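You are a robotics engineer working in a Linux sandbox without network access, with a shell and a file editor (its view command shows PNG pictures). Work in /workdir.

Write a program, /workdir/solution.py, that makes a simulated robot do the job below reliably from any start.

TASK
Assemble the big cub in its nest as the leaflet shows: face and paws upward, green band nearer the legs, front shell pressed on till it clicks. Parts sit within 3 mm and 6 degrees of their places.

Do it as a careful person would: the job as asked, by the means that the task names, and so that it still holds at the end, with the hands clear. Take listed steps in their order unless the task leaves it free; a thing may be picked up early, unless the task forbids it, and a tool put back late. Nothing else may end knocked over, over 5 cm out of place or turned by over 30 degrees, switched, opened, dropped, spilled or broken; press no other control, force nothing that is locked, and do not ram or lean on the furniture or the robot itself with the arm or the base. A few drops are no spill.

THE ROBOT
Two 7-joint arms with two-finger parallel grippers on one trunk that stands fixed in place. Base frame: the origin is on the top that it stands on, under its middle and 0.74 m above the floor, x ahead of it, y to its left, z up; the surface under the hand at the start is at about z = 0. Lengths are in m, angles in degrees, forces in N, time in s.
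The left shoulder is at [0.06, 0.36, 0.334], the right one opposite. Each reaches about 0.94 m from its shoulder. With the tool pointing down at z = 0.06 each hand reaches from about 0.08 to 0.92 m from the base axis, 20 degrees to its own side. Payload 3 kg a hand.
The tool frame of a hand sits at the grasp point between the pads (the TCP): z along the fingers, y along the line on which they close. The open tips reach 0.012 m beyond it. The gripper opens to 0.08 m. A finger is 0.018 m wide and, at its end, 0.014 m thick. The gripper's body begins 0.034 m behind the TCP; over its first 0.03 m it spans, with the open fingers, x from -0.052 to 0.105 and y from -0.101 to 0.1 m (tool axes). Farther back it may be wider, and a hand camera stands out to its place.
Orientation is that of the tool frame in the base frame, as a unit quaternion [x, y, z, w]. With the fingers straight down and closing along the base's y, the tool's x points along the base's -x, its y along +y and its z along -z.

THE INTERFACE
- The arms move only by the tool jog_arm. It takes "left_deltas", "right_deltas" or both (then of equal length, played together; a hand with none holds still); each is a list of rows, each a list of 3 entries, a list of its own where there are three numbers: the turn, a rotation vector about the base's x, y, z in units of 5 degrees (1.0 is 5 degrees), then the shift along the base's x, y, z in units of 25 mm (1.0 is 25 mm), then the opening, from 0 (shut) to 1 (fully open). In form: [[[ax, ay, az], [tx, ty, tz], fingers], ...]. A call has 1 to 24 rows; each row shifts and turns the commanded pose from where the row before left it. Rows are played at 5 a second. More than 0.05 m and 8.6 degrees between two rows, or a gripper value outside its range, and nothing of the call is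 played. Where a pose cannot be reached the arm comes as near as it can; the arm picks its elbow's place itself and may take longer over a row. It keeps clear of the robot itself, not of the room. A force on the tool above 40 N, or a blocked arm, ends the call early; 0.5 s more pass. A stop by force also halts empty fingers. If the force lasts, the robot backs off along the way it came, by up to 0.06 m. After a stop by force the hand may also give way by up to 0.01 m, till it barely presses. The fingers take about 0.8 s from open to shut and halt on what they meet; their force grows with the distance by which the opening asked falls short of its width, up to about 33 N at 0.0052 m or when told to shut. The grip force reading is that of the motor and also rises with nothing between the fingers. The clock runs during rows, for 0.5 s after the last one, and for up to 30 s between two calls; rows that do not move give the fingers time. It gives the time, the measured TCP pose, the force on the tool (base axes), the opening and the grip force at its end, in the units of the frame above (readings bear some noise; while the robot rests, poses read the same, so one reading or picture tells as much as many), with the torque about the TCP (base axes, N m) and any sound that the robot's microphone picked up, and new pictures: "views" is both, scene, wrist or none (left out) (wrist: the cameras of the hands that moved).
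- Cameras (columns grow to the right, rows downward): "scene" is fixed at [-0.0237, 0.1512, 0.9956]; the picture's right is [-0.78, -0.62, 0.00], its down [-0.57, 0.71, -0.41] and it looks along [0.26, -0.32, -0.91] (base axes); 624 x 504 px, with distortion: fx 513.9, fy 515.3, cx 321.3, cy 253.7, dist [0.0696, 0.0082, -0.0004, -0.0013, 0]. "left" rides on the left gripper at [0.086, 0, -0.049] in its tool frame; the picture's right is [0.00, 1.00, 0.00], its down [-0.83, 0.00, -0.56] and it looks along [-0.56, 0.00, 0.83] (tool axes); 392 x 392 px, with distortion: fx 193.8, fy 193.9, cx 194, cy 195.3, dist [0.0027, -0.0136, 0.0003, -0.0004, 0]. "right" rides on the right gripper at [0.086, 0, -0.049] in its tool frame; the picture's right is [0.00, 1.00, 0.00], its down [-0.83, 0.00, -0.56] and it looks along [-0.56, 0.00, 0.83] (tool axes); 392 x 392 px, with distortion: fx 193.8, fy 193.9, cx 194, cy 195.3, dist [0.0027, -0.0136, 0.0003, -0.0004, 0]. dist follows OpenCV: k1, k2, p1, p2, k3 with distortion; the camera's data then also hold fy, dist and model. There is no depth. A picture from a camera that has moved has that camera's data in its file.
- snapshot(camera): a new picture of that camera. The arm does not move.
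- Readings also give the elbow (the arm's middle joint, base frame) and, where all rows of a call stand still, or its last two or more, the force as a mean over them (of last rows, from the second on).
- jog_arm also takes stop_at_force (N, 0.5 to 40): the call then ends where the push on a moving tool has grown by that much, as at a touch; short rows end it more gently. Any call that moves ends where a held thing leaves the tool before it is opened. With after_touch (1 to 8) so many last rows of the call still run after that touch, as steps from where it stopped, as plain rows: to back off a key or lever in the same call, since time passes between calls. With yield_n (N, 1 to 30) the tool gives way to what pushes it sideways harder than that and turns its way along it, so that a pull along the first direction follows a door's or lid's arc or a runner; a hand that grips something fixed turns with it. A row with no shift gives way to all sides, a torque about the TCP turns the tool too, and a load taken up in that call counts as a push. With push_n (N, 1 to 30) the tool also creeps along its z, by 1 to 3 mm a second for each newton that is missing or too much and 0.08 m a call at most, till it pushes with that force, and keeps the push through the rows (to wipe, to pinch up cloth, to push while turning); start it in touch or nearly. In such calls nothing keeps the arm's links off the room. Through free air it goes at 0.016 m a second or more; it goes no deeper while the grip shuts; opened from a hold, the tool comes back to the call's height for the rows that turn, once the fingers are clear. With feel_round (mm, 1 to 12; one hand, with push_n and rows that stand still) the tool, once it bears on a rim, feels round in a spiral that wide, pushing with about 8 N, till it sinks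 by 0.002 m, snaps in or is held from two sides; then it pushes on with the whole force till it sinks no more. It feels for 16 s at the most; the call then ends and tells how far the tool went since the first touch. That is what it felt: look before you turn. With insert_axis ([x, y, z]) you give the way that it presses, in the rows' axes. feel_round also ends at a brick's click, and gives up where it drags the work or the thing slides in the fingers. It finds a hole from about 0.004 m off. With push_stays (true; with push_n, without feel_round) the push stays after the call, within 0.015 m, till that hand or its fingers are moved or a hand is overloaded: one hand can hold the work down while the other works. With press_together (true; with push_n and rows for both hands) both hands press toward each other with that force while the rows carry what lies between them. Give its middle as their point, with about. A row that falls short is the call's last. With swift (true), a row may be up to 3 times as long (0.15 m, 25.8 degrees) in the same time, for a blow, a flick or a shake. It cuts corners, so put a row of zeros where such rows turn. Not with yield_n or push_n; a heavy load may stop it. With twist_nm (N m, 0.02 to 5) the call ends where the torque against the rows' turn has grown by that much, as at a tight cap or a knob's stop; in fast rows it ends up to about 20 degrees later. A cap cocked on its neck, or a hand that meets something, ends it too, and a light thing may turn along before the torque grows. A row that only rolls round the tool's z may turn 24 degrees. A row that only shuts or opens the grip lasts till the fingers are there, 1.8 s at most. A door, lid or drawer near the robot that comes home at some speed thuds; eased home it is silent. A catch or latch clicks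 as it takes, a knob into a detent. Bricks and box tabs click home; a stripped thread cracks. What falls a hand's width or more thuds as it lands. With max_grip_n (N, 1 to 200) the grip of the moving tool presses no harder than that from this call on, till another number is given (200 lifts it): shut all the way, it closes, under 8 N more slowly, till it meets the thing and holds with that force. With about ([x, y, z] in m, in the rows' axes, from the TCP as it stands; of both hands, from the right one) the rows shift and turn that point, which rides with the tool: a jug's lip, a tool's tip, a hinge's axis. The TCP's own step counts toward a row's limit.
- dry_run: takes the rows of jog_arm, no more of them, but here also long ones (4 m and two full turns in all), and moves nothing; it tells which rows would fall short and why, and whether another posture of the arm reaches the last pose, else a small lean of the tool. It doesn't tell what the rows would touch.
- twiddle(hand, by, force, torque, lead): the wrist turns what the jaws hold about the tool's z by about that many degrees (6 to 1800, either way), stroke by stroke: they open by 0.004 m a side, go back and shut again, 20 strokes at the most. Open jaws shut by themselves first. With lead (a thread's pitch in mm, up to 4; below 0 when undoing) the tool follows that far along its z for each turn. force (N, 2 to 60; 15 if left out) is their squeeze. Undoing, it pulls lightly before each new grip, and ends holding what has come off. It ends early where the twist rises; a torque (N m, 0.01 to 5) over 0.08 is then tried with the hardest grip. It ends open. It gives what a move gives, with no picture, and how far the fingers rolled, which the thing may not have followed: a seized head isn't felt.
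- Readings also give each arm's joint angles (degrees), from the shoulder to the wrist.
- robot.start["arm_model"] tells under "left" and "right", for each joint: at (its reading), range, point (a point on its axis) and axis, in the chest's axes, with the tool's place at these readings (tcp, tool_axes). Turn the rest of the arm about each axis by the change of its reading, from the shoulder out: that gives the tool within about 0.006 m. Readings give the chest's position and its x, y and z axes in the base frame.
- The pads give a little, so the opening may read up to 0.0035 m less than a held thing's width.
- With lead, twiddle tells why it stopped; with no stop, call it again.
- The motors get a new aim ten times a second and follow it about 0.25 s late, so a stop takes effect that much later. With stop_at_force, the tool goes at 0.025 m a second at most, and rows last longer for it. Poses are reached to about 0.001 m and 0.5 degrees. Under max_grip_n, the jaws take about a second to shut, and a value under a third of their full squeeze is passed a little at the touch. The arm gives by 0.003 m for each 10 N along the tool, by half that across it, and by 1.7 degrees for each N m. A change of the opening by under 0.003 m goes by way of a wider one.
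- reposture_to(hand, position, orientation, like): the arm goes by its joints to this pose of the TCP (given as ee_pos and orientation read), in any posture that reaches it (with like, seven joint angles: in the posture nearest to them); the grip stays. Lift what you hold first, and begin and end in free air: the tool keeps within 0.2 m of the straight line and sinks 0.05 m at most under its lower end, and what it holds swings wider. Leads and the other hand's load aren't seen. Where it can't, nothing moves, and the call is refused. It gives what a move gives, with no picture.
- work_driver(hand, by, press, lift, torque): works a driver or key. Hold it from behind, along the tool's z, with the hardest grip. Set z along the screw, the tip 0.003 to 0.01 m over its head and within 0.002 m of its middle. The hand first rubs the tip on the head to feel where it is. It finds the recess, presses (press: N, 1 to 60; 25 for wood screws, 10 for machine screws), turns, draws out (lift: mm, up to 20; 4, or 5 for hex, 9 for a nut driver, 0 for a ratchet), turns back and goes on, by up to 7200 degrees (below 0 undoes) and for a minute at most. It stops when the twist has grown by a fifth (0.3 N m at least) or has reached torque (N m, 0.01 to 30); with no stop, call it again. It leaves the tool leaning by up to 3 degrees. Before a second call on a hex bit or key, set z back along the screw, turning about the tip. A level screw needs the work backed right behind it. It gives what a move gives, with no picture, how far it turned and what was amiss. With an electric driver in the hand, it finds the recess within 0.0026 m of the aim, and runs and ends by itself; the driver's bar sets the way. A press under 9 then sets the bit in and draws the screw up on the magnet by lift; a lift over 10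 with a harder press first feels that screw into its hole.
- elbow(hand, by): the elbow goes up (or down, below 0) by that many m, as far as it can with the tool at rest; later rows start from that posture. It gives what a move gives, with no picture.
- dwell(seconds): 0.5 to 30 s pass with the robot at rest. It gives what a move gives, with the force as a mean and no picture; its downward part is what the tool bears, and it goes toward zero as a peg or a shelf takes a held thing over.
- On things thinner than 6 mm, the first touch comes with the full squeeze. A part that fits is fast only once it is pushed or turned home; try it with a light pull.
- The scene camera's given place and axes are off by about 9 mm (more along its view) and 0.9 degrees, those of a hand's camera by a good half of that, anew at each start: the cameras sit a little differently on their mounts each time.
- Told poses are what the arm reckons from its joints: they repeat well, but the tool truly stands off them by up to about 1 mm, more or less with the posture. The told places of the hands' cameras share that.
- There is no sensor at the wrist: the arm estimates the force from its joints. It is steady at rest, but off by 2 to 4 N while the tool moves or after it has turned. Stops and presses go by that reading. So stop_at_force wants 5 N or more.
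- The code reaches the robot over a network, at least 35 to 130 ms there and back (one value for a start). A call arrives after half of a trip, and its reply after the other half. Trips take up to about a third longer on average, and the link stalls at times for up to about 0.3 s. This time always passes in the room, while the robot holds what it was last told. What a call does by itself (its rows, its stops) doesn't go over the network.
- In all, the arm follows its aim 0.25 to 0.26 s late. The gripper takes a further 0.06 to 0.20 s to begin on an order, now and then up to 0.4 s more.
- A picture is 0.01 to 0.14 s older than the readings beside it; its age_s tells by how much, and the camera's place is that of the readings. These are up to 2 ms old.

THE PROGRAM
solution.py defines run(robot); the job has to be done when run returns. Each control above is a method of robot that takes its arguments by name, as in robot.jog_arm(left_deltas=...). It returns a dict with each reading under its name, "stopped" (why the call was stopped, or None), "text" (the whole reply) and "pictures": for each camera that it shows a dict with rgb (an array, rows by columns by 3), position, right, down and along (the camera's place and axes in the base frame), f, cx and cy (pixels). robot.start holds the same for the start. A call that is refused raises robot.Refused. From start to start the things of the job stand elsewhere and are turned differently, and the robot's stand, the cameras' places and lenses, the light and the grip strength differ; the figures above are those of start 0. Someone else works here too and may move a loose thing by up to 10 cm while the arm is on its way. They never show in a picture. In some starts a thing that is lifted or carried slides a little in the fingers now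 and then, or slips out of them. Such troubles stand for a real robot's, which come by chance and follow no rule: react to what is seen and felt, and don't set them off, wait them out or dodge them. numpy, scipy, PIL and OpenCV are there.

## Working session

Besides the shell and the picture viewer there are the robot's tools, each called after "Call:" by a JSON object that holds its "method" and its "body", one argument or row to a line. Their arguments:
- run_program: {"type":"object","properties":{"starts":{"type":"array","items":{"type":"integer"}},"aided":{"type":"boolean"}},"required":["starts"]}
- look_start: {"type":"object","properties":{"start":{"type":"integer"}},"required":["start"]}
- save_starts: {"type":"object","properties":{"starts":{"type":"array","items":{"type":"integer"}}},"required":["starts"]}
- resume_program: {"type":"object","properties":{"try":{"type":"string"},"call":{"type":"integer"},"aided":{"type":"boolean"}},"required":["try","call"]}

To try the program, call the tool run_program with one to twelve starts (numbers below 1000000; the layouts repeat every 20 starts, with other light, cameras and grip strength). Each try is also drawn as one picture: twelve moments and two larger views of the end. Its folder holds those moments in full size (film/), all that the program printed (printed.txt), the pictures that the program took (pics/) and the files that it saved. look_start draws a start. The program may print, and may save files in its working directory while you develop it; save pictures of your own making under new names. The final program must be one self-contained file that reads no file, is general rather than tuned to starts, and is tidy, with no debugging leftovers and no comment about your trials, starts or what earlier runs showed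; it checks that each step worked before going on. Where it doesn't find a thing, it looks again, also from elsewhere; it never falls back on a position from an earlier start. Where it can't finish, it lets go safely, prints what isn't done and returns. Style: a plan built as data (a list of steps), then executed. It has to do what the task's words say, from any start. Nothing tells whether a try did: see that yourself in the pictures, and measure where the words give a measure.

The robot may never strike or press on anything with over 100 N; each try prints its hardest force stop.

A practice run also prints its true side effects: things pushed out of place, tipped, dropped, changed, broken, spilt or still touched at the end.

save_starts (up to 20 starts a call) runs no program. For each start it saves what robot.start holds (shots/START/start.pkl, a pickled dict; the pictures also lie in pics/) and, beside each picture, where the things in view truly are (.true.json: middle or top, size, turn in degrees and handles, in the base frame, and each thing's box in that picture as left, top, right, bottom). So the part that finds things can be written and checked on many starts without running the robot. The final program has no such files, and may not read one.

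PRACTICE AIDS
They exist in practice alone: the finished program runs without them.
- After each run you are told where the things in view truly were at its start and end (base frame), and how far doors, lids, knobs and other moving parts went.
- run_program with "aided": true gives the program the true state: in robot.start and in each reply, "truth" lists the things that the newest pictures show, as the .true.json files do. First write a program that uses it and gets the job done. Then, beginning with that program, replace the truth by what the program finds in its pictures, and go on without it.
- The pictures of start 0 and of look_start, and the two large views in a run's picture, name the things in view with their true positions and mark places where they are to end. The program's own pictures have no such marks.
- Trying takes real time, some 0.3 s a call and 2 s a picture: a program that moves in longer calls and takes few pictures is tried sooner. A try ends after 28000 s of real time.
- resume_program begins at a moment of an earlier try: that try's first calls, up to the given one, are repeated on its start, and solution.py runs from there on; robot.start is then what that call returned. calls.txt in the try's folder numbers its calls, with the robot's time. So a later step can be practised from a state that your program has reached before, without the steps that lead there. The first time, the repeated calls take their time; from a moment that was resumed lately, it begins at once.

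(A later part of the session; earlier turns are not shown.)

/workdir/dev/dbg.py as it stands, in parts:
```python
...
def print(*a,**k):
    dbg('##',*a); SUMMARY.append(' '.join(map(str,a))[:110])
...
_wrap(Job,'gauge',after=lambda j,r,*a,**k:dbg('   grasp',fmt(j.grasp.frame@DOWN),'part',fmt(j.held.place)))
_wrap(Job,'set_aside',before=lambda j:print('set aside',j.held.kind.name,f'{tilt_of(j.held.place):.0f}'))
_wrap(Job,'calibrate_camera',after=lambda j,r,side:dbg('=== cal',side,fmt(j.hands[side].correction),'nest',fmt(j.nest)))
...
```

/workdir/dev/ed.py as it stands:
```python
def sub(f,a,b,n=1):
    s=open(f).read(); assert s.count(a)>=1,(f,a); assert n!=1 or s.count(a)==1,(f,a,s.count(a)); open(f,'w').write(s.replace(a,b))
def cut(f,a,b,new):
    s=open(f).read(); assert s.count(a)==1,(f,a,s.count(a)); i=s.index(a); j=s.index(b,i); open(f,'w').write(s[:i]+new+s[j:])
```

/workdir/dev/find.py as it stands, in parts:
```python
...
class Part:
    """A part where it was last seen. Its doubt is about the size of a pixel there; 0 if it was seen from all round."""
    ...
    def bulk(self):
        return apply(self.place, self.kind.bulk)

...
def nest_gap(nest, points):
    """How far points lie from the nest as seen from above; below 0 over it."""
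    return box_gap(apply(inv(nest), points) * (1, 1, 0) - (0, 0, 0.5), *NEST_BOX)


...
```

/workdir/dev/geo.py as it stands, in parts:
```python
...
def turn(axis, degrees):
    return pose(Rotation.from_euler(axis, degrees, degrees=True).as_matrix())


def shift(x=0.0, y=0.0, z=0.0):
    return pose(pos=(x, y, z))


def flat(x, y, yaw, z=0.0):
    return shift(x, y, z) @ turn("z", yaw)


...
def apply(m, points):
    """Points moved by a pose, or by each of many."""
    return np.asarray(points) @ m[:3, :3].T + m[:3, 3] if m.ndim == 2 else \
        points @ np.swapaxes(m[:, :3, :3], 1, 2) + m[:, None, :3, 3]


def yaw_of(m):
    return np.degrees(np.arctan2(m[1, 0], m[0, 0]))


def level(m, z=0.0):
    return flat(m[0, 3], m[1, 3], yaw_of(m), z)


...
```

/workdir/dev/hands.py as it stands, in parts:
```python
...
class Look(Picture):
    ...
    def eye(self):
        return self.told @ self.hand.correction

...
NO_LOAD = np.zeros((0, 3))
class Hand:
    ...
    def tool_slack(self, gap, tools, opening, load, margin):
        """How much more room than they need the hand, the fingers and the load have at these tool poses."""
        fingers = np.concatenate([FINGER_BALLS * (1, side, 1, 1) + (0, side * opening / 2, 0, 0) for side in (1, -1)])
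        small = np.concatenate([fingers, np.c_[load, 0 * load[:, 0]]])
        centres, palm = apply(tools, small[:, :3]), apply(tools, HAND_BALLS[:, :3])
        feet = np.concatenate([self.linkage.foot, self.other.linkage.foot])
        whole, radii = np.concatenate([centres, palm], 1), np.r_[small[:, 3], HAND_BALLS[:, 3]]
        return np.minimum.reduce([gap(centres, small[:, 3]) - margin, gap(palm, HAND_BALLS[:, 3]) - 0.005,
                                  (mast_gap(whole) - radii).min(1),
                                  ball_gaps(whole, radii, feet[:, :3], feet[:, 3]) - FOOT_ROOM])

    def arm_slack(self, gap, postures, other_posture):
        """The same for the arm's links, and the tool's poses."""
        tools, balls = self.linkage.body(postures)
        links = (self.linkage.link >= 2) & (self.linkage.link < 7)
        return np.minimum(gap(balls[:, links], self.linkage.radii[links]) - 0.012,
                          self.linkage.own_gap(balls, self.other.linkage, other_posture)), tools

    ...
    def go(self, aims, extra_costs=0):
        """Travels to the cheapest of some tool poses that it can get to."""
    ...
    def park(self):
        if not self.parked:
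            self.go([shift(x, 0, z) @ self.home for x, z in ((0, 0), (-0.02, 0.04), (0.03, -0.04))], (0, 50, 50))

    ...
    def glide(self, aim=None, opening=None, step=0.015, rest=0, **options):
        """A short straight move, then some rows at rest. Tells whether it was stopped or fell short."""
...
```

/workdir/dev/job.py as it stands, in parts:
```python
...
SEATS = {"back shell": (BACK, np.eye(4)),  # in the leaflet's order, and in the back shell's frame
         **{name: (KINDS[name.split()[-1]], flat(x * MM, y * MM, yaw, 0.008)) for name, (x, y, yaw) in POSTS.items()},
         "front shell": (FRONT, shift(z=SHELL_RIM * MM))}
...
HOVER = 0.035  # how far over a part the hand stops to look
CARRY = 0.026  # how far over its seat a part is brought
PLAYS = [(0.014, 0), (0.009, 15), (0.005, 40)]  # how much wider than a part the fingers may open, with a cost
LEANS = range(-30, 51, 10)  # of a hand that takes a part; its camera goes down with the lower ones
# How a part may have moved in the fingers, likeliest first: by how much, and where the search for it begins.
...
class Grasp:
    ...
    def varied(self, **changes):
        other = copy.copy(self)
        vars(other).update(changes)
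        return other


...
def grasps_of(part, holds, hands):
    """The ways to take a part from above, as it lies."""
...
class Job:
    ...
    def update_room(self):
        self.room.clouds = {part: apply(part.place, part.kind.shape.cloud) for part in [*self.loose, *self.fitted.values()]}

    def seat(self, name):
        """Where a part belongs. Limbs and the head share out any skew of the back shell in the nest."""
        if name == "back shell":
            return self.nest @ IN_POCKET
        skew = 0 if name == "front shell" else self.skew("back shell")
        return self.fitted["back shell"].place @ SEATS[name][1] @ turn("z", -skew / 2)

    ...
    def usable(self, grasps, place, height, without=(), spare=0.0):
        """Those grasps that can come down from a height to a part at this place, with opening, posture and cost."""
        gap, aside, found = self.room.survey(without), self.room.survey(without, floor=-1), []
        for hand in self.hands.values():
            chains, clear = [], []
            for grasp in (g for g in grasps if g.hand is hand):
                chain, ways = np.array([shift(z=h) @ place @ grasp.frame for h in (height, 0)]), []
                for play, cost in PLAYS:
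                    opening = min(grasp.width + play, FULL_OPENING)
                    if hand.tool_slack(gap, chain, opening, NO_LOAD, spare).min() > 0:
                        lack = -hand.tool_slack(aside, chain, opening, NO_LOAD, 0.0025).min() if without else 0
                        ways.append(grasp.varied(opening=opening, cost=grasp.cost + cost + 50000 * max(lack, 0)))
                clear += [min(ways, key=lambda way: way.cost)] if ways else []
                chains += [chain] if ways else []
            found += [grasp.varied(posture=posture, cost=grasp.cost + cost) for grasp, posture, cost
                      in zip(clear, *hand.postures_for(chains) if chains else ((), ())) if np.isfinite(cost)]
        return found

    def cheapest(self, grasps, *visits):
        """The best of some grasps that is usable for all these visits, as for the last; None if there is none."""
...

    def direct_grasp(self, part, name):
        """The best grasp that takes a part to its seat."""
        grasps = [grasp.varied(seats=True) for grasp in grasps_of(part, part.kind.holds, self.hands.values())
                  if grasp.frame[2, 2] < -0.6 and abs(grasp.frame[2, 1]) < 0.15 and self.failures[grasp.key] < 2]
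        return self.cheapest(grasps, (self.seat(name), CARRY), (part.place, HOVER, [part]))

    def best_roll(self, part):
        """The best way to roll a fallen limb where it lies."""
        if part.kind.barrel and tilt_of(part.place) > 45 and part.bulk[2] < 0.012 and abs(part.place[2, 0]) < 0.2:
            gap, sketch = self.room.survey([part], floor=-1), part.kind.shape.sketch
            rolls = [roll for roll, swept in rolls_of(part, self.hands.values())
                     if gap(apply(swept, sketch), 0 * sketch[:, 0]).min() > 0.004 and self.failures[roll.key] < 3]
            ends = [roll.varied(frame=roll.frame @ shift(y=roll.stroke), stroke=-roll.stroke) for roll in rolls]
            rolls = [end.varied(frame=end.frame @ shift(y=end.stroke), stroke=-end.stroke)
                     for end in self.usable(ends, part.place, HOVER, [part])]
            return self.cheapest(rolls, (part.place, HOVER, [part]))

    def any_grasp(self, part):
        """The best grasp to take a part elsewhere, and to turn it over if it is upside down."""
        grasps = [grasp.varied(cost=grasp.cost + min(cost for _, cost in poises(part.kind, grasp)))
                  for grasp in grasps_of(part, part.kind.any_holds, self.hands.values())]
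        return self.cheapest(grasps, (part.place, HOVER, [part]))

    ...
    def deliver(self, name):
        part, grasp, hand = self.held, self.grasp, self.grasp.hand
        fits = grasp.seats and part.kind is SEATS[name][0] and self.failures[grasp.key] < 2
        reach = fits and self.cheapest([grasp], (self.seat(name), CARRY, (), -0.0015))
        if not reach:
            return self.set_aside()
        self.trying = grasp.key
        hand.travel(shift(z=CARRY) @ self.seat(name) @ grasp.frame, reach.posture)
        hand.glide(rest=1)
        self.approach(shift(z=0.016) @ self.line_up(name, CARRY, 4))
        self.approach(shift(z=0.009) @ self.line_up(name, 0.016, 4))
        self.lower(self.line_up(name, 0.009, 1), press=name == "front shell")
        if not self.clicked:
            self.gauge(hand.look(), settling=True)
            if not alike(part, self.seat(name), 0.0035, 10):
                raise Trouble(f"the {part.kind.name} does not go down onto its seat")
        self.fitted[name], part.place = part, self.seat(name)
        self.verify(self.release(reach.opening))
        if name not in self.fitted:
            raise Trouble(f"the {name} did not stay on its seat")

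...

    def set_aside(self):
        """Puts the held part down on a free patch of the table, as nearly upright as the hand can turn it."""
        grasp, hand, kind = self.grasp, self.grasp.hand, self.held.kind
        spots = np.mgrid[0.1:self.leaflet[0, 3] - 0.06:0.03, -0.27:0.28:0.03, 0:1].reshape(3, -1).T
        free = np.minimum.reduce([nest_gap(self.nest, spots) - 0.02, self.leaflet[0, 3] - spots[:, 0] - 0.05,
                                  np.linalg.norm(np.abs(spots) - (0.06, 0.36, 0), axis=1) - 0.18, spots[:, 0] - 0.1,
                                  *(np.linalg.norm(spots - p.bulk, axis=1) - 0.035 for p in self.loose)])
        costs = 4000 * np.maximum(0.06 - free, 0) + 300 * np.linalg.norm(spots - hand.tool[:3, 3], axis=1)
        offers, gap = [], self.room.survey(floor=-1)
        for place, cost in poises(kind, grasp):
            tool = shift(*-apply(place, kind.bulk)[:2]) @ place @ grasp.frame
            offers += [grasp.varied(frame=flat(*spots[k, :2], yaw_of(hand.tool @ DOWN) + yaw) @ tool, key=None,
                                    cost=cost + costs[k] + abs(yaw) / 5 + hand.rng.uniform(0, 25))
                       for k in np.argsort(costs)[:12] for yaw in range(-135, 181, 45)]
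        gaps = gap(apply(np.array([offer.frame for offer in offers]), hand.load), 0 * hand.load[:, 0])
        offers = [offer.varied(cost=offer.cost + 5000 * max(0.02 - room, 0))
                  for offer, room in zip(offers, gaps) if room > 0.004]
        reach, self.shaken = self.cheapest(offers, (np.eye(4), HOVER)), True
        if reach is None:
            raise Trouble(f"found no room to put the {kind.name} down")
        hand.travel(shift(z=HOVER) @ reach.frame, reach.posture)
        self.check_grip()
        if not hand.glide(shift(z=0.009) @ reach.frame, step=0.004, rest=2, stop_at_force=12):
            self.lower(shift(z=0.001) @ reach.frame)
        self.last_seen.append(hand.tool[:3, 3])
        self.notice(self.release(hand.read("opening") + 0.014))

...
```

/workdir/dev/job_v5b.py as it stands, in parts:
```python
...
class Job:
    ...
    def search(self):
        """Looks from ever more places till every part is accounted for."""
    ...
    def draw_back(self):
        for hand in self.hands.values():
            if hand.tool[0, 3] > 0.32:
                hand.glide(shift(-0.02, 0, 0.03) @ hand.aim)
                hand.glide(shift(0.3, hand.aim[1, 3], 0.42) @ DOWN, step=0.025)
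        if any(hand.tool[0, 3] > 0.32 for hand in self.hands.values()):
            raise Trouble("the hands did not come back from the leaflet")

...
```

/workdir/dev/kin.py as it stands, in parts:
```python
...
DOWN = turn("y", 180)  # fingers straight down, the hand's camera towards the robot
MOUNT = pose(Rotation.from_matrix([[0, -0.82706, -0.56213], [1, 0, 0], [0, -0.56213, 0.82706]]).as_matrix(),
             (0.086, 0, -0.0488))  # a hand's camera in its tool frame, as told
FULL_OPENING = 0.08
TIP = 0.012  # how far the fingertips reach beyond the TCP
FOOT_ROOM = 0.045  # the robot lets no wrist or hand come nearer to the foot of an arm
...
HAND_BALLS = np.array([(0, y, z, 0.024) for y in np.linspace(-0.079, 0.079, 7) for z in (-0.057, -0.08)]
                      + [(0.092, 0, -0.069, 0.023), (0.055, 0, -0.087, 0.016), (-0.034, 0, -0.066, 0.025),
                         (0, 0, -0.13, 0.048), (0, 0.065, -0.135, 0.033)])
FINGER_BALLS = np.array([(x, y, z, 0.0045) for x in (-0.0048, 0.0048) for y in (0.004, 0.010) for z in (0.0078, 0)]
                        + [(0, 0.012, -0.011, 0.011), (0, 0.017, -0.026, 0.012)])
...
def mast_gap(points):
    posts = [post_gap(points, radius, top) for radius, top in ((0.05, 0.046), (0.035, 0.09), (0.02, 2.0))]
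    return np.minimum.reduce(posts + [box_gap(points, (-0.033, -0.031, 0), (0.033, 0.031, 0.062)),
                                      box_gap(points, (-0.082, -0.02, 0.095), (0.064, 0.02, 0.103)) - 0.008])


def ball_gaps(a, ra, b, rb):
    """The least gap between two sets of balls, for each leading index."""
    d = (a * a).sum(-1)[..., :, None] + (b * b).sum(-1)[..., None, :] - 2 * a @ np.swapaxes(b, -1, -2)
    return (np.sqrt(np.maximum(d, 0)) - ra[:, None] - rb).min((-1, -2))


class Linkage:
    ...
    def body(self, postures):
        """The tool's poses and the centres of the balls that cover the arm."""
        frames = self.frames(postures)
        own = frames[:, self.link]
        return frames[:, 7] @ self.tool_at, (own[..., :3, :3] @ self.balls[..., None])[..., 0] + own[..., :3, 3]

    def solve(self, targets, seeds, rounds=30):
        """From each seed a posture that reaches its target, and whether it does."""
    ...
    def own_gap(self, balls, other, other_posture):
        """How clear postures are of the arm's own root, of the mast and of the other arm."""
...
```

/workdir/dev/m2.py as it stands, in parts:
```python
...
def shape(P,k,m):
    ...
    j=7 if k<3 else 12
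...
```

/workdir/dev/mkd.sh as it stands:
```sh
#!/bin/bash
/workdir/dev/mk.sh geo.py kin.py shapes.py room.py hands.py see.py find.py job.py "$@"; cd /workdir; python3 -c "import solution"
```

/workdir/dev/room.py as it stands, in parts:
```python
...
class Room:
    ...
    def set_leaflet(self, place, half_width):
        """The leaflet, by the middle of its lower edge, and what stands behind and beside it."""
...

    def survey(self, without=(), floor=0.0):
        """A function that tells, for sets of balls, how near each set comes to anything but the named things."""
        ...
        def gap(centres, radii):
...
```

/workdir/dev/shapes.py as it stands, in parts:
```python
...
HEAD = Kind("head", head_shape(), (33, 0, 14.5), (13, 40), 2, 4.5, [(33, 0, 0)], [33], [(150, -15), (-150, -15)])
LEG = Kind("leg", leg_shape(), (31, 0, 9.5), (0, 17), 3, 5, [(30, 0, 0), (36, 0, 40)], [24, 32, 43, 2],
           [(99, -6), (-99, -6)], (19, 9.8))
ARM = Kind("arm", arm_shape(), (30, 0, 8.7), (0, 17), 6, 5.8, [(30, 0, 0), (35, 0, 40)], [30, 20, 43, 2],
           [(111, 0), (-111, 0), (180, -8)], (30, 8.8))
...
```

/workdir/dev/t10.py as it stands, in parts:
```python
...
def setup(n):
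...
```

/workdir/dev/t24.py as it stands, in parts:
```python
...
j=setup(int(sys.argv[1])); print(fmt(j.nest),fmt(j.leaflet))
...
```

Call:
{"method": "run_program", "body": {
  "starts": [0],
  "aided": true
}}

```text
start 0: the program ran to its end; ended at 39 s after 31 calls; force stops 0; side effects: none; picture: runs/031_start0/film.png
truly, at the start (base frame, m): back shell middle [0.269, 0.138, 0.014], turned -148.0 degrees; big cub arm middle [0.404, 0.064, 0.009], turned -106.0 degrees; big cub arm middle [0.122, -0.251, 0.009], turned 173.0 degrees; big cub leg middle [0.342, -0.203, 0.014], turned 7.0 degrees; big cub leg middle [0.364, -0.286, 0.014], turned 27.0 degrees; big cub head middle [0.211, -0.186, 0.018], turned 117.0 degrees; front shell middle [0.391, 0.147, 0.009], turned -118.0 degrees; big cub leaflet middle [0.554, -0.072, 0.133], turned -88.0 degrees; top plate middle [0.345, -0.495, 0.007], turned -87.0 degrees; trial mould leaflet middle [0.539, -0.72, 0.133], turned -90.0 degrees; cavity insert middle [0.255, -0.487, 0.011], turned -96.0 degrees; cavity insert middle [0.255, -0.555, 0.011], turned -82.0 degrees
truly, at the end (base frame, m): back shell middle [0.269, 0.138, 0.014], turned -148.0 degrees; big cub arm middle [0.404, 0.064, 0.009], turned -106.0 degrees; big cub arm middle [0.122, -0.251, 0.009], turned 173.0 degrees; big cub head middle [0.211, -0.186, 0.018], turned 117.0 degrees; front shell middle [0.391, 0.147, 0.009], turned -118.0 degrees
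[[-0.571 -0.001 -0.821  0.13 ]
 [ 0.001  1.    -0.002 -0.   ]
 [ 0.821 -0.002 -0.571  0.1  ]
 [ 0.     0.     0.     1.   ]]
right hand would fall short: row 18, 19, 20 (row 18: the arm would meet the robot's body; short by 0.003 m and 0.0 degrees; no clear posture reaches the last pose from here)
[126.   0. 100.] [-0.2 -0.3  0. ] None False
[122.  -0. 100.] [ 0.4  0.1 -0.8] None False
[118.   0. 100.] [ 0.  -0.5  1.6] None False
[114.   0. 100.] [ 0.6  1.  -1.2] None False
[110.   0. 100.] [-1.   0.5  0.1] None False
[106.  -0. 100.] [0.4 0.5 1.8] None False
[102.   0. 100.] [-0.4 -1.  -1.2] None False
[ 98.  -0. 100.] [ 0.8 -1.8 -0.3] None False
[ 94.   0. 100.] [-0.3  1.4  0.4] None False
[ 90.   0. 100.] [0.  0.4 0. ] None False
[ 86.  -0. 100.] [ 0.3 -0.8 -0.7] None False
[ 82.   0. 100.] [ 0.4 -0.2 -0.7] None False
[ 78.   0. 100.] [0.  0.6 0.5] None False
[ 74.   0. 100.] [-0.9 -0.3 -0.4] None False
[ 70.   0. 100.] [ 0.6 -0.3  0.3] None False
[ 66.  -0. 100.] [0.4 1.1 0.9] None False
[ 62.   0. 100.] [-0.3  0.  -0.4] None False
[ 58.  -0. 100.] [ 0.3 -0.4  0.4] None False
[ 54.  -0. 100.] [ 0.  -0.3 -0.7] None False
[ 50.  -0. 100.] [-0.3  0.3 -0.1] None False
```

```bash
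cd /workdir/runs/031_start0; ls . film; python3 - <<'E'
import cv2,glob,numpy as np
a=cv2.resize(cv2.imread('end.png'),(600,600)); f=sorted(glob.glob('film/*')); b=cv2.imread(f[-1]); print(b.shape)
b=cv2.resize(b,(int(b.shape[1]*600/b.shape[0]),600)); cv2.imwrite('/tmp/v.png',np.hstack([a,b]))
E
```

```text
.:
calls.txt
end.png
film
film.png
pics
printed.txt
solution.py

film:
00_0s.png
01_5s.png
02_5s.png
03_11s.png
04_17s.png
05_17s.png
06_23s.png
07_23s.png
08_29s.png
09_34s.png
10_34s.png
11_39s.png
(400, 640, 3)
```

View /tmp/v.png

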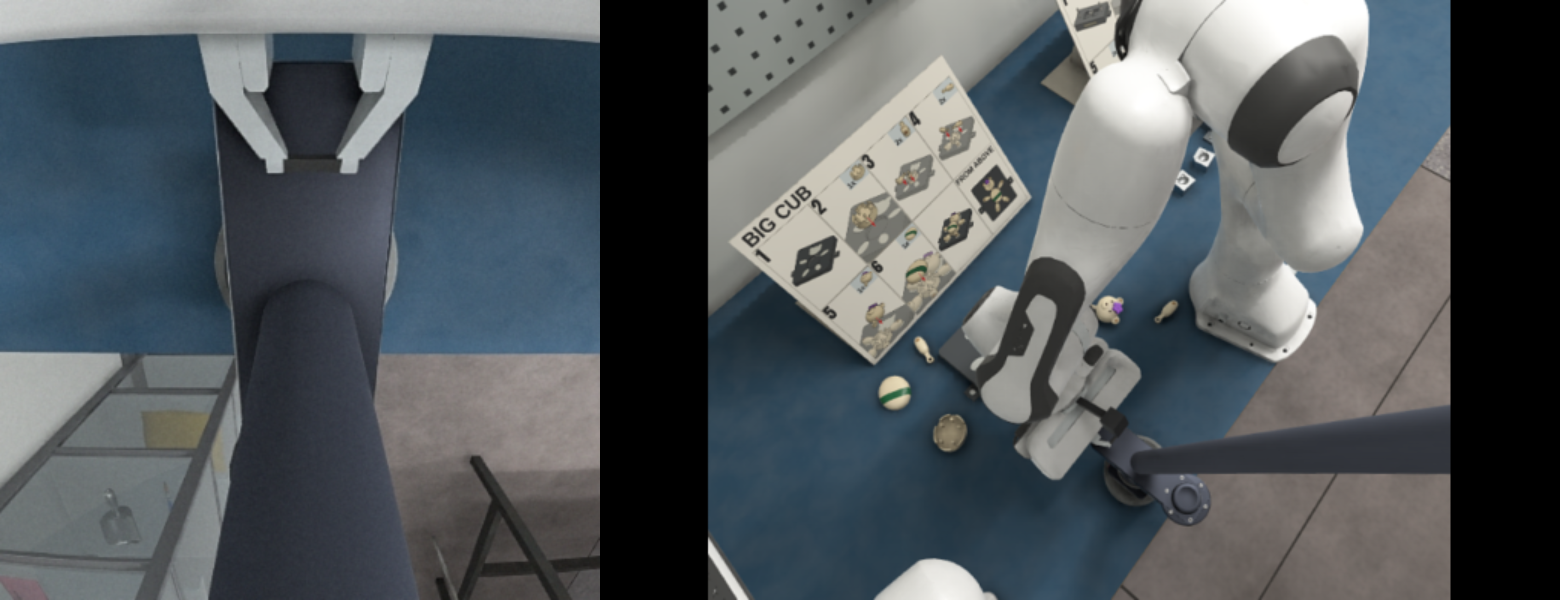

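```bash
cd /workdir/dev; python3 - <<'E'
from ed import *
sub('shapes.py','[(30, 0, 0), (36, 0, 40)], [24','[(30, 0, 0), (36, 0, 40), (23, 0, 45)], [24')
sub('shapes.py','[(30, 0, 0), (35, 0, 40)], [30','[(30, 0, 0), (35, 0, 40), (25, 0, 45)], [30')
sub('job.py','LEANS = range(-30, 51, 10)  #','LEANS = (-25, *range(-20, 51, 10))  #')
E
python3 t24.py 15 "left leg" | grep "(23" | grep -v "\[\]"; python3 t10.py 15
cat > t26.py <<'E'
# Monte Carlo: parts moved by up to 10 cm
from t10 import *
rng=np.random.default_rng(int(sys.argv[1])); res=collections.Counter(); bad=[]
for it in range(int(sys.argv[2])):
    n=rng.integers(20); j=setup(n); part=j.loose[rng.integers(len(j.loose))]
    a=rng.uniform(0,6.28); d=rng.uniform(0.03,0.1)
    part.place=shift(d*np.cos(a),d*np.sin(a))@part.place@shift(*part.kind.bulk)@turn('z',rng.uniform(-30,30))@shift(*-part.kind.bulk)
    j.update_room(); pts=apply(part.place,part.kind.shape.sketch); feet=np.concatenate([h.linkage.foot for h in j.hands.values()])
    room=min(j.room.survey([part],floor=-1)(pts,0*pts[:,0]),mast_gap(pts).min(),ball_gaps(pts,0*pts[:,0],feet[:,:3],feet[:,3]))
    if room<0.005 or pts[:,0].min()<-0.05: continue
    g=j.any_grasp(part); res[bool(g)]+=1
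    if not g: bad.append((n,j.loose.index(part),part.place)); print(n,part.kind.name,(part.bulk*1000).round(),round(yaw_of(part.place)),'room',round(room*1000),'nest',round(1000*nest_gap(j.nest,part.bulk)),'leaf',round(1000*(j.leaflet[0,3]-part.bulk[0])),flush=True)
print(res); pickle.dump(bad,open(f'/tmp/bad{sys.argv[1]}.pkl','wb'))
E
(timeout 500 python3 t26.py 1 330 > /tmp/mc1.txt &) ; timeout 500 python3 t26.py 2 330; sleep 15; cat /tmp/mc1.txt
```

```text
left leg (23, 0, 0, -25) mast [16.  4.] [16 16] tool [16.  4.] [('l', 62), ('r', 68)]
left leg (23, 0, 180, 30) mast [22.  7.] [ 4 14] tool [19.  4.] [('l', 54), ('r', 62)]
left leg (23, 0, 180, 40) mast [30. 17.] [ 4 14] tool [21.  1.] [('l', 41), ('r', 53)]
15: bs r-2,0,180,-10 92 | ll l30,0,180,30 194 | rl l24,0,0,-10 24 ASIDE [ 243 -288] | la l30,0,0,0 86 | ra l30,0,180,-10 130 | hh r33,0,0,30 110 | fs r-3,0,180,0 60 |  7
11 back shell [186. 337.  12.] -13 room 25 nest 185 leaf 275
5 head [150. 445.  14.] 126 room 27 nest 338 leaf 261
5 arm [ 145. -297.    9.] 135 room 25 nest 254 leaf 266
5 head [178. 472.  14.] 159 room 58 nest 366 leaf 233
0 arm [  74. -259.    9.] -91 room 14 nest 219 leaf 384
13 back shell [124. 271.  12.] 61 room 11 nest 124 leaf 305
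17 head [137. 276.  14.] -12 room 13 nest 176 leaf 296
0 arm [  91. -258.    9.] -109 room 18 nest 207 leaf 367
Counter({True: 227, False: 8})
7 head [182. 363.  14.] -108 room 21 nest 211 leaf 272
11 back shell [155. 277.  12.] 39 room 27 nest 138 leaf 306
5 arm [ 166. -314.    9.] 119 room 35 nest 271 leaf 245
Counter({True: 213, False: 3})
```

```bash
cd /workdir/dev; cat > e19.py <<'E'
import re
np.set_printoptions(suppress=True)
def run(robot):
    job=Job(robot); job.draw_back(); job.room.boxes.pop("parts not seen yet"); job.room.set_leaflet(shift(0.42),2.0)
    L,R=job.hands['left'],job.hands['right']; out=[]
    R.park(); L.park()
    R.glide(opening=0.03)
    foot=np.array([0.06,0.36,0])
    for az,lean,about in ((-90,45,0),(-90,20,0),(-90,0,0),(-60,45,0),(-60,20,180),(-45,30,0),(-20,30,0)):
        d=np.array([np.cos(np.radians(az)),np.sin(np.radians(az)),0])
        aim=flat(*(foot+d*0.21)[:2],az,0.06)@turn('y',lean)@turn('z',about+180)@DOWN
        try: R.go([aim])
        except Trouble as t: print(az,lean,t); continue
        t=robot.dry_run(right_deltas=[[[0,0,0],[0,0,-1.7],0.4]]+[[[0,0,0],(-d*0.24).tolist(),0.4]]*22)['text']
        m=re.search(r'row (\d+)',t); k=int(m.group(1))-2 if m else 22
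        tool=shift(*(-d*0.006*k))@shift(z=-0.0425)@aim
        fingers=np.concatenate([FINGER_BALLS*(1,s,1,1)+(0,s*0.016,0,0) for s in (1,-1)]); feet=L.linkage.foot
        q=R.linkage.solve(tool,R.posture)[0]; balls=R.linkage.body(q)[1]
        print(az,lean,about,'r',210-6*k,'fingers',round(1000*ball_gaps(apply(tool,fingers[:,:3]),fingers[:,3],feet[:,:3],feet[:,3])),'palm',round(1000*ball_gaps(apply(tool,HAND_BALLS[:,:3]),HAND_BALLS[:,3],feet[:,:3],feet[:,3])),'own',(1000*R.linkage.own_gap(balls,L.linkage,L.posture)).round(),t[t.find('('):][:70])
E
./mkd.sh e19.py
```

```text
(no output)
```

Call:
{"method": "run_program", "body": {
  "starts": [0],
  "aided": true
}}

```text
start 0: the program ran to its end; ended at 43 s after 21 calls; force stops 0; side effects: none; picture: runs/032_start0/film.png
truly, at the start (base frame, m): back shell middle [0.269, 0.138, 0.014], turned -148.0 degrees; big cub arm middle [0.404, 0.064, 0.009], turned -106.0 degrees; big cub arm middle [0.122, -0.251, 0.009], turned 173.0 degrees; big cub leg middle [0.342, -0.203, 0.014], turned 7.0 degrees; big cub leg middle [0.364, -0.286, 0.014], turned 27.0 degrees; big cub head middle [0.211, -0.186, 0.018], turned 117.0 degrees; front shell middle [0.391, 0.147, 0.009], turned -118.0 degrees; big cub leaflet middle [0.554, -0.072, 0.133], turned -88.0 degrees; top plate middle [0.345, -0.495, 0.007], turned -87.0 degrees; trial mould leaflet middle [0.539, -0.72, 0.133], turned -90.0 degrees; cavity insert middle [0.255, -0.487, 0.011], turned -96.0 degrees; cavity insert middle [0.255, -0.555, 0.011], turned -82.0 degrees
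truly, at the end (base frame, m): back shell middle [0.269, 0.138, 0.014], turned -148.0 degrees; big cub arm middle [0.404, 0.064, 0.009], turned -106.0 degrees; big cub arm middle [0.122, -0.251, 0.009], turned 173.0 degrees; big cub leg middle [0.342, -0.203, 0.014], turned 7.0 degrees; big cub leg middle [0.364, -0.286, 0.014], turned 27.0 degrees; big cub head middle [0.211, -0.186, 0.018], turned 117.0 degrees; front shell middle [0.391, 0.147, 0.009], turned -118.0 degrees
-90 45 the right hand could not get where it should
-90 20 the right hand could not get where it should
found no clear route for the right arm
-90 0 the right hand could not get where it should
-60 45 0 r 108 fingers 23 palm 38 own [13.] (row 19: the arm would meet the robot's body; short by 0.006 m and 0.0
-60 20 180 r 186 fingers 102 palm 36 own [11.] (row 6: the arm would meet the robot's body; short by 0.003 m and 0.0 
-45 30 0 r 126 fingers 42 palm 38 own [14.] (row 16: the arm would meet the robot's body; short by 0.006 m and 0.0
-20 30 0 r 126 fingers 42 palm 38 own [13.] (row 16: the arm would meet the robot's body; short by 0.006 m and 0.0
```

```bash
cd /workdir/dev; python3 - <<'E'
from ed import *
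cut('hands.py','        whole, radii = np.concatenate([centres, palm], 1)','    def arm_slack','''        whole, radii = np.concatenate([centres, palm], 1), np.r_[small[:, 3], HAND_BALLS[:, 3]]
        wary = radii + np.r_[np.full(len(small), 0.008), np.full(len(HAND_BALLS), FOOT_ROOM)]
        return np.minimum.reduce([gap(centres, small[:, 3]) - margin, gap(palm, HAND_BALLS[:, 3]) - 0.005,
                                  (mast_gap(whole) - radii).min(1), ball_gaps(whole, wary, feet[:, :3], feet[:, 3])])

''')
sub('job.py','''                        ways.append(grasp.varied(opening=opening, cost=grasp.cost + cost + 50000 * max(lack, 0)))
''','''                        cost += 50000 * max(lack, 0) + 200 * (mast_gap(apply(chain, SIGHT)).min() < 0.008)
                        ways.append(grasp.varied(opening=opening, cost=grasp.cost + cost))
''')
sub('kin.py','FULL_OPENING = 0.08\n','SIGHT = np.linspace(MOUNT[:3, 3], 0, 8)  # points on the camera\'s line of sight to the TCP\nFULL_OPENING = 0.08\n')
E
python3 t10.py 15; cat > t27.py <<'E'
from t10 import *
bad=pickle.load(open('/tmp/bad1.pkl','rb'))+pickle.load(open('/tmp/bad2.pkl','rb'))+[(10,None,flat(0.066,-0.008,95))]
for n,i,place in bad:
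    j=setup(n); part=j.loose[i] if i is not None else [p for p in j.loose if p.kind is ARM][0]; part.place=place; j.update_room(); t=time.time()
    g=j.any_grasp(part); print(n,part.kind.name,(part.bulk*1000).round(),round(yaw_of(place)),g and (g.key,round(g.cost)),round(time.time()-t,1))
E
python3 t27.py
```

```text
15: bs r-2,0,180,-10 92 | ll l30,0,180,30 394 | rl l24,0,0,-10 24 ASIDE [ 243 -288] | la l30,0,0,0 86 | ra l30,0,180,-10 129 | hh r33,0,0,30 110 | fs r-3,0,180,0 61 |  7
7 head [182. 363.  14.] -108 None 0.6
11 back shell [155. 277.  12.] 39 None 0.8
5 arm [ 166. -314.    9.] 119 None 1.6
11 back shell [186. 337.  12.] -13 None 0.7
5 head [150. 445.  14.] 126 None 0.7
5 arm [ 145. -297.    9.] 135 None 1.6
5 head [178. 472.  14.] 159 None 0.6
0 arm [  74. -259.    9.] -91 None 2.1
13 back shell [124. 271.  12.] 61 None 0.7
17 head [137. 276.  14.] -12 None 0.7
0 arm [  91. -258.    9.] -109 (('right', 'arm', 2, -20, 180, 50), 281) 1.9
10 arm [63. 22.  9.] 95 (('right', 'arm', 43, -20, 0, 50), 430) 1.8
```

```bash
cd /workdir/dev; python3 - <<'E'
from ed import *
sub('job.py','''                        cost += 50000 * max(lack, 0) + 200 * (mast_gap(apply(chain, SIGHT)).min() < 0.008)
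''','''                        cost += 50000 * max(lack, 0) + (0 if in_sight(chain) else 200)
''')
sub('kin.py','''SIGHT = np.linspace(MOUNT[:3, 3], 0, 8)  # points on the camera's line of sight to the TCP\n''','')
sub('kin.py','def ball_gaps(','''def in_sight(tools):
    """Whether the hand's camera sees the TCP past the mast at all these tool poses."""
    return mast_gap(apply(tools, np.linspace(MOUNT[:3, 3], 0, 8))).min() > 0.008


def ball_gaps(''')
cut('job.py','    def direct_grasp(','    def best_roll','''    def seating_grasps(self, part, name):
        """The grasps of a part, as it lies, with which it might be put on a seat."""
        over = np.array([shift(z=z) @ self.seat(name) for z in (0, CARRY)])
        return [grasp.varied(seats=True) for grasp in grasps_of(part, part.kind.holds, self.hands.values())
                if grasp.frame[2, 2] < -0.6 and abs(grasp.frame[2, 1]) < 0.15 and self.failures[grasp.key] < 2
                and in_sight(over @ grasp.frame)]

    def direct_grasp(self, part, name):
        """The best grasp that takes a part to its seat."""
        return self.cheapest(self.seating_grasps(part, name), (self.seat(name), CARRY), (part.place, HOVER, [part]))

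''')
sub('job.py','''            return self.set_aside()
        self.trying = grasp.key''','''            return self.set_aside(name if part.kind is SEATS[name][0] else None)
        self.trying = grasp.key''')
sub('job.py','''    def set_aside(self):
        """Puts the held part down on a free patch of the table, as nearly upright as the hand can turn it."""
''','''    def awkwardness(self, name, places):
        """For places where a part might lie: what it would cost to take it from there to its seat."""
        kind, gap, least = SEATS[name][0], self.room.survey(), np.full(len(places), 400.0)
        grasps = self.usable(self.seating_grasps(Part(kind, np.eye(4)), name), self.seat(name), CARRY)
        for grasp in sorted(grasps, key=lambda g: g.cost)[:4]:
            slack = grasp.hand.tool_slack(gap, places @ grasp.frame, grasp.opening, NO_LOAD, 0.002)
            least = np.minimum(least, np.where(slack > 0, grasp.cost, np.inf))
        return least

    def set_aside(self, name=None):
        """Puts the held part on a free patch of the table, as upright as it can, and handy for a seat if one is named."""
''')
sub('job.py','''        gaps = gap(apply(np.array([offer.frame for offer in offers]), hand.load), 0 * hand.load[:, 0])
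        offers = [offer.varied(cost=offer.cost + 5000 * max(0.02 - room, 0))
                  for offer, room in zip(offers, gaps) if room > 0.004]
''','''        tools = np.array([offer.frame for offer in offers])
        gaps = gap(apply(tools, hand.load), 0 * hand.load[:, 0])
        extras = 5000 * np.maximum(0.02 - gaps, 0)
        if name is not None:
            extras += self.awkwardness(name, np.array([level(place) for place in tools @ inv(grasp.frame)])) / 2
        offers = [offer.varied(cost=offer.cost + extra) for offer, room, extra in zip(offers, gaps, extras) if room > 0.004]
''')
sub('dbg.py',"before=lambda j:print('set aside'","before=lambda j,*a:print('set aside'")
E
python3 t10.py 15 ; ./mkd.sh dbg.py
```

```text
15: bs r-2,0,0,40 76 | ll l24,0,0,-10 24 ASIDE [ 243 -288] | rl r23,0,180,30 265 | la l30,0,0,0 87 | ra l30,0,180,-10 129 | hh r33,0,0,30 109 | fs r-3,0,180,0 60 |  8
```

Call:
{"method": "run_program", "body": {
  "starts": [15,10,35],
  "aided": true
}}

```text
start 15: the program ran to its end; ended at 1476 s after 828 calls; force stops 0; side effects: none; picture: runs/033_start15/film.png
truly, at the start (base frame, m): back shell middle [0.112, 0.13, 0.014], turned -72.0 degrees; big cub arm middle [0.2, -0.213, 0.009], turned 172.0 degrees; big cub arm middle [0.0, -0.194, 0.009], turned 4.0 degrees; big cub leg middle [0.107, -0.171, 0.014], turned -170.0 degrees; big cub leg middle [0.246, -0.279, 0.014], turned 165.0 degrees; big cub head middle [0.007, 0.121, 0.018], turned -73.0 degrees; big cub leaflet middle [0.402, -0.082, 0.133], turned -85.0 degrees; top plate middle [0.195, -0.495, 0.007], turned -87.0 degrees
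truly, at the end (base frame, m): back shell middle [0.139, -0.021, 0.024], turned -90.0 degrees; big cub arm middle [0.156, 0.012, 0.027], turned -20.0 degrees; big cub arm middle [0.156, -0.054, 0.027], turned -159.0 degrees; big cub leg middle [0.105, -0.001, 0.032], turned 62.0 degrees; big cub leg middle [0.105, -0.041, 0.032], turned 120.0 degrees; big cub head middle [0.185, -0.02, 0.036], turned -89.0 degrees; front shell middle [0.139, -0.021, 0.039], turned -91.0 degrees
the back shell is not as it was last seen | cannot see how the leg sits in the fingers | set aside leg 0 | set aside leg 3 | cannot see how the leg sits in the fingers | set aside leg 0 | cannot see how the leg sits in the fingers | set aside leg 0 | set aside leg 0 | set aside leg 3 | set aside leg 2 | set aside leg 3 | set aside leg 1 | set aside leg 2 | set aside leg 1 | the right leg is still not in | cannot see how the leg sits in the fingers | set aside leg 0 | the fingers met something on their way to the arm | the left arm was stopped on its route | found no clear route for the right arm | the left leg is turned by 3.4 degrees | the left leg is turned by 3.4 degrees | the left arm is turned by 3.5 degrees | the cub is assembled | yaws -1 3 -0 -1 0 1 -1 cpu 387

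start 10: the program ran to its end; ended at 480 s after 273 calls; force stops 0; side effects: none; picture: runs/033_start10/film.png
truly, at the start (base frame, m): back shell middle [0.281, 0.166, 0.014], turned -88.0 degrees; big cub arm middle [0.243, -0.173, 0.009], turned 98.0 degrees; big cub arm middle [0.113, -0.06, 0.009], turned 5.0 degrees; big cub leg middle [0.414, -0.191, 0.014], turned 11.0 degrees; big cub leg middle [0.354, -0.252, 0.014], turned 110.0 degrees; big cub head middle [0.364, 0.2, 0.018], turned 83.0 degrees; front shell middle [0.403, 0.113, 0.009], turned 102.0 degrees; big cub leaflet middle [0.575, 0.022, 0.133], turned -84.0 degrees; top plate middle [0.345, -0.495, 0.007], turned -87.0 degrees
truly, at the end (base frame, m): back shell middle [0.291, -0.02, 0.024], turned -91.0 degrees; big cub arm middle [0.307, 0.013, 0.027], turned -20.0 degrees; big cub arm middle [0.307, -0.054, 0.027], turned -160.0 degrees; big cub leg middle [0.256, 0.0, 0.032], turned 59.0 degrees; big cub leg middle [0.256, -0.04, 0.032], turned 120.0 degrees; big cub head middle [0.336, -0.021, 0.036], turned -90.0 degrees; front shell middle [0.291, -0.02, 0.039], turned -91.0 degrees
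the cub is assembled | yaws -1 0 -0 1 -0 -1 -1 cpu 165

start 35: the program ran to its end; ended at 583 s after 347 calls; force stops 0; side effects: none; picture: runs/033_start35/film.png
truly, at the start (base frame, m): back shell middle [0.112, 0.13, 0.014], turned -72.0 degrees; big cub arm middle [0.2, -0.213, 0.009], turned 172.0 degrees; big cub arm middle [0.0, -0.194, 0.009], turned 4.0 degrees; big cub leg middle [0.107, -0.171, 0.014], turned -170.0 degrees; big cub leg middle [0.246, -0.279, 0.014], turned 165.0 degrees; big cub head middle [0.007, 0.121, 0.018], turned -73.0 degrees; front shell middle [0.214, 0.148, 0.009], turned -20.0 degrees; big cub leaflet middle [0.402, -0.082, 0.133], turned -85.0 degrees; trial mould leaflet middle [0.389, -0.72, 0.133], turned -90.0 degrees; top plate middle [0.195, -0.495, 0.007], turned -87.0 degrees
truly, at the end (base frame, m): back shell middle [0.141, -0.02, 0.024], turned -90.0 degrees; big cub arm middle [0.157, 0.013, 0.027], turned -20.0 degrees; big cub arm middle [0.157, -0.054, 0.027], turned -160.0 degrees; big cub leg middle [0.106, -0.04, 0.032], turned 120.0 degrees; big cub leg middle [0.106, 0.0, 0.032], turned 60.0 degrees; big cub head middle [0.186, -0.02, 0.036], turned -91.0 degrees; front shell middle [0.141, -0.02, 0.039], turned -90.0 degrees
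the fingers met something on their way to the arm | the cub is assembled | yaws -0 1 -1 1 -1 -0 -0 cpu 176
```

```bash
cd /workdir/dev; grep -n "choose\|##" ../runs/033_start15/out.txt | sed 's/  */ /g'| cut -c1-150; grep -n "choose\|##" ../runs/033_start35/out.txt | sed 's/  */ /g'| cut -c1-150
```

```text
58: 78.9 c55 === choose back shell [113. 129.2 0. ] [17. 0. 0.] ('right', 'back shell', -2, 0, 0, 40) 72 0.0638 
69: 104.1 c64 ## the back shell is not as it was last seen
75: 111.6 c68 === choose back shell [113.4 226. 0. ] [26.6 0. 0. ] ('left', 'back shell', 0, 90, 180, 50) 156 0.0717 
137: 168.0 c109 === choose left leg [ 105.3 -150.6 0. ] [-79.3 0. 0. ] ('left', 'leg', 23, 0, 0, -20) 192 0.0337 
193: 198.8 c127 ## cannot see how the leg sits in the fingers
195: 203.0 c128 ## set aside leg 0
213: 229.3 c143 === choose left leg [ 215.6 -165.1 0. ] [150. 0. 0.] ('left', 'leg', 30, 0, 0, -25) 127 0.0337 
244: 249.9 c153 ## set aside leg 3
262: 278.4 c168 === choose left leg [ 214.7 -165. 0. ] [150.1 0. 0. ] ('left', 'leg', 30, 0, 0, -25) 126 0.0337 
315: 307.6 c183 ## cannot see how the leg sits in the fingers
317: 312.4 c184 ## set aside leg 0
341: 352.4 c204 === choose left leg [ 216. -165. 0.] [150.3 0. 0. ] ('right', 'leg', 30, 0, 0, -25) 152 0.0337 
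400: 388.9 c225 ## cannot see how the leg sits in the fingers
402: 393.3 c226 ## set aside leg 0
428: 438.0 c248 === choose left leg [147.4 143. 0. ] [-125.4 0. 0. ] ('right', 'leg', 23, 0, 0, -20) 162 0.0337 
556: 505.9 c282 === choose right leg [ 251.6 -258.6 0. ] [-105.7 0. 0. ] ('left', 'leg', 24, 0, 0, -10) 23 0.0337 ASIDE
576: 539.1 c298 ## set aside leg 0
595: 564.9 c313 === choose right leg [ 228.5 -119.9 -0. ] [-105.4 0. 0. ] ('right', 'leg', 23, 0, 0, -25) 183 0.0337 
634: 595.9 c331 ## set aside leg 3
654: 624.2 c347 === choose right leg [ 228.5 -120.1 0. ] [-105.1 0. 0. ] ('right', 'leg', 23, 0, 0, -25) 180 0.0337 
687: 645.9 c359 ## set aside leg 2
708: 675.7 c376 === choose right leg [ 228.6 -120. 0. ] [-105.1 0. 0. ] ('right', 'leg', 23, 0, 0, -25) 180 0.0337 
741: 697.6 c388 ## set aside leg 3
761: 726.3 c404 === choose right leg [ 229. -119.5 0. ] [-104.9 0. 0. ] ('right', 'leg', 23, 0, 0, -25) 180 0.0337 
794: 748.1 c416 ## set aside leg 1
815: 777.6 c433 === choose right leg [ 229. -120.3 0. ] [-105. 0. 0.] ('right', 'leg', 23, 0, 0, -25) 180 0.0337 
847: 798.3 c444 ## set aside leg 2
867: 826.8 c460 === choose right leg [ 229. -120.1 0. ] [-105. 0. 0.] ('right', 'leg', 23, 0, 0, -25) 180 0.0337 
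900: 848.6 c472 ## set aside leg 1
921: 877.9 c489 ## the right leg is still not in
922: 877.9 c489 === choose right leg [ 228.9 -119.9 0. ] [-105. 0. 0.] ('left', 'leg', 23, 0, 0, -25) 191 0.0337 
983: 920.0 c512 ## cannot see how the leg sits in the fingers
985: 924.0 c513 ## set aside leg 0
1012: 966.8 c535 === choose right leg [ 189. -158.3 0. ] [164.3 0. 0. ] ('left', 'leg', 23, 0, 180, 30) 216 0.0337 
1080:1014.1 c564 === choose left arm [ 203.8 -192.1 0. ] [-98.3 0. 0. ] ('left', 'arm', 30, 0, 0, 0) 86 0.0308 
1208:1079.8 c596 === choose right arm [ 3.5 -214.5 0. ] [94.9 0. 0. ] ('left', 'arm', 30, 0, 180, -10) 128 0.0308 
1242:1118.7 c627 ## the fingers met something on their way to the arm
1244:1120.3 c628 === choose right arm [ 1.5 -214.5 0. ] [94.2 0. 0. ] ('left', 'arm', 30, 0, 180, -20) 181 0.0308 
1250:1126.7 c633 ## the left arm was stopped on its route
1251:1126.7 c633 === choose right arm [ 1.5 -214.5 0. ] [94.2 0. 0. ] ('right', 'arm', 30, 0, 180, -10) 196 0.0308 
1258:1140.4 c639 ## found no clear route for the right arm
1259:1140.4 c639 === choose right arm [ 1.5 -214.5 0. ] [94.2 0. 0. ] ('left', 'arm', 35, 0, 180, 0) 155 0.0308 
1383:1232.4 c715 === choose head [-16. 112.2 0. ] [17.2 0. 0. ] ('right', 'head', 33, 0, 0, 30) 111 0.0612 
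1511:1313.5 c753 === choose front shell [213.1 146.7 0. ] [70.7 0. 0. ] ('right', 'front shell', -3, 0, 180, 0) 54 0.0637 
1582:1383.4 c788 ## the left leg is turned by 3.4 degrees
1608:1397.1 c795 ## the left leg is turned by 3.4 degrees
1660:1422.0 c804 ## the left arm is turned by 3.5 degrees
1698:1475.8 c828 ## the cub is assembled
57: 78.6 c54 === choose back shell [112.3 130.2 0. ] [17.6 0. 0. ] ('right', 'back shell', -2, 0, 0, 40) 74 0.0638 
113: 137.0 c89 === choose left leg [ 252. -259. 0.] [-105.5 0. 0. ] ('left', 'leg', 30, 0, 0, -25) 135 0.0337 
240: 198.4 c122 === choose right leg [ 103.7 -149.4 0. ] [-79.4 0. 0. ] ('right', 'leg', 23, 0, 180, 30) 251 0.0337 
302: 255.6 c159 === choose left arm [ 204.4 -192.6 -0. ] [-98.7 0. 0. ] ('left', 'arm', 30, 0, 0, 0) 85 0.0308 
378: 316.3 c194 === choose right arm [ 2.7 -214.7 0. ] [95.7 0. 0. ] ('left', 'arm', 30, 0, 180, -10) 128 0.0308 
414: 357.7 c227 ## the fingers met something on their way to the arm
416: 359.3 c228 === choose right arm [ 1.3 -215.1 0. ] [94.4 0. 0. ] ('left', 'arm', 25, 0, 0, 30) 176 0.0308 
488: 423.9 c273 === choose head [-17.3 113.6 0. ] [17.1 0. 0. ] ('right', 'head', 33, 0, 0, 30) 109 0.0612 
614: 507.9 c309 === choose front shell [214.1 148.1 0. ] [70.6 0. 0. ] ('right', 'front shell', -3, 0, 180, 0) 54 0.0637 
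683: 583.2 c347 ## the cub is assembled
```

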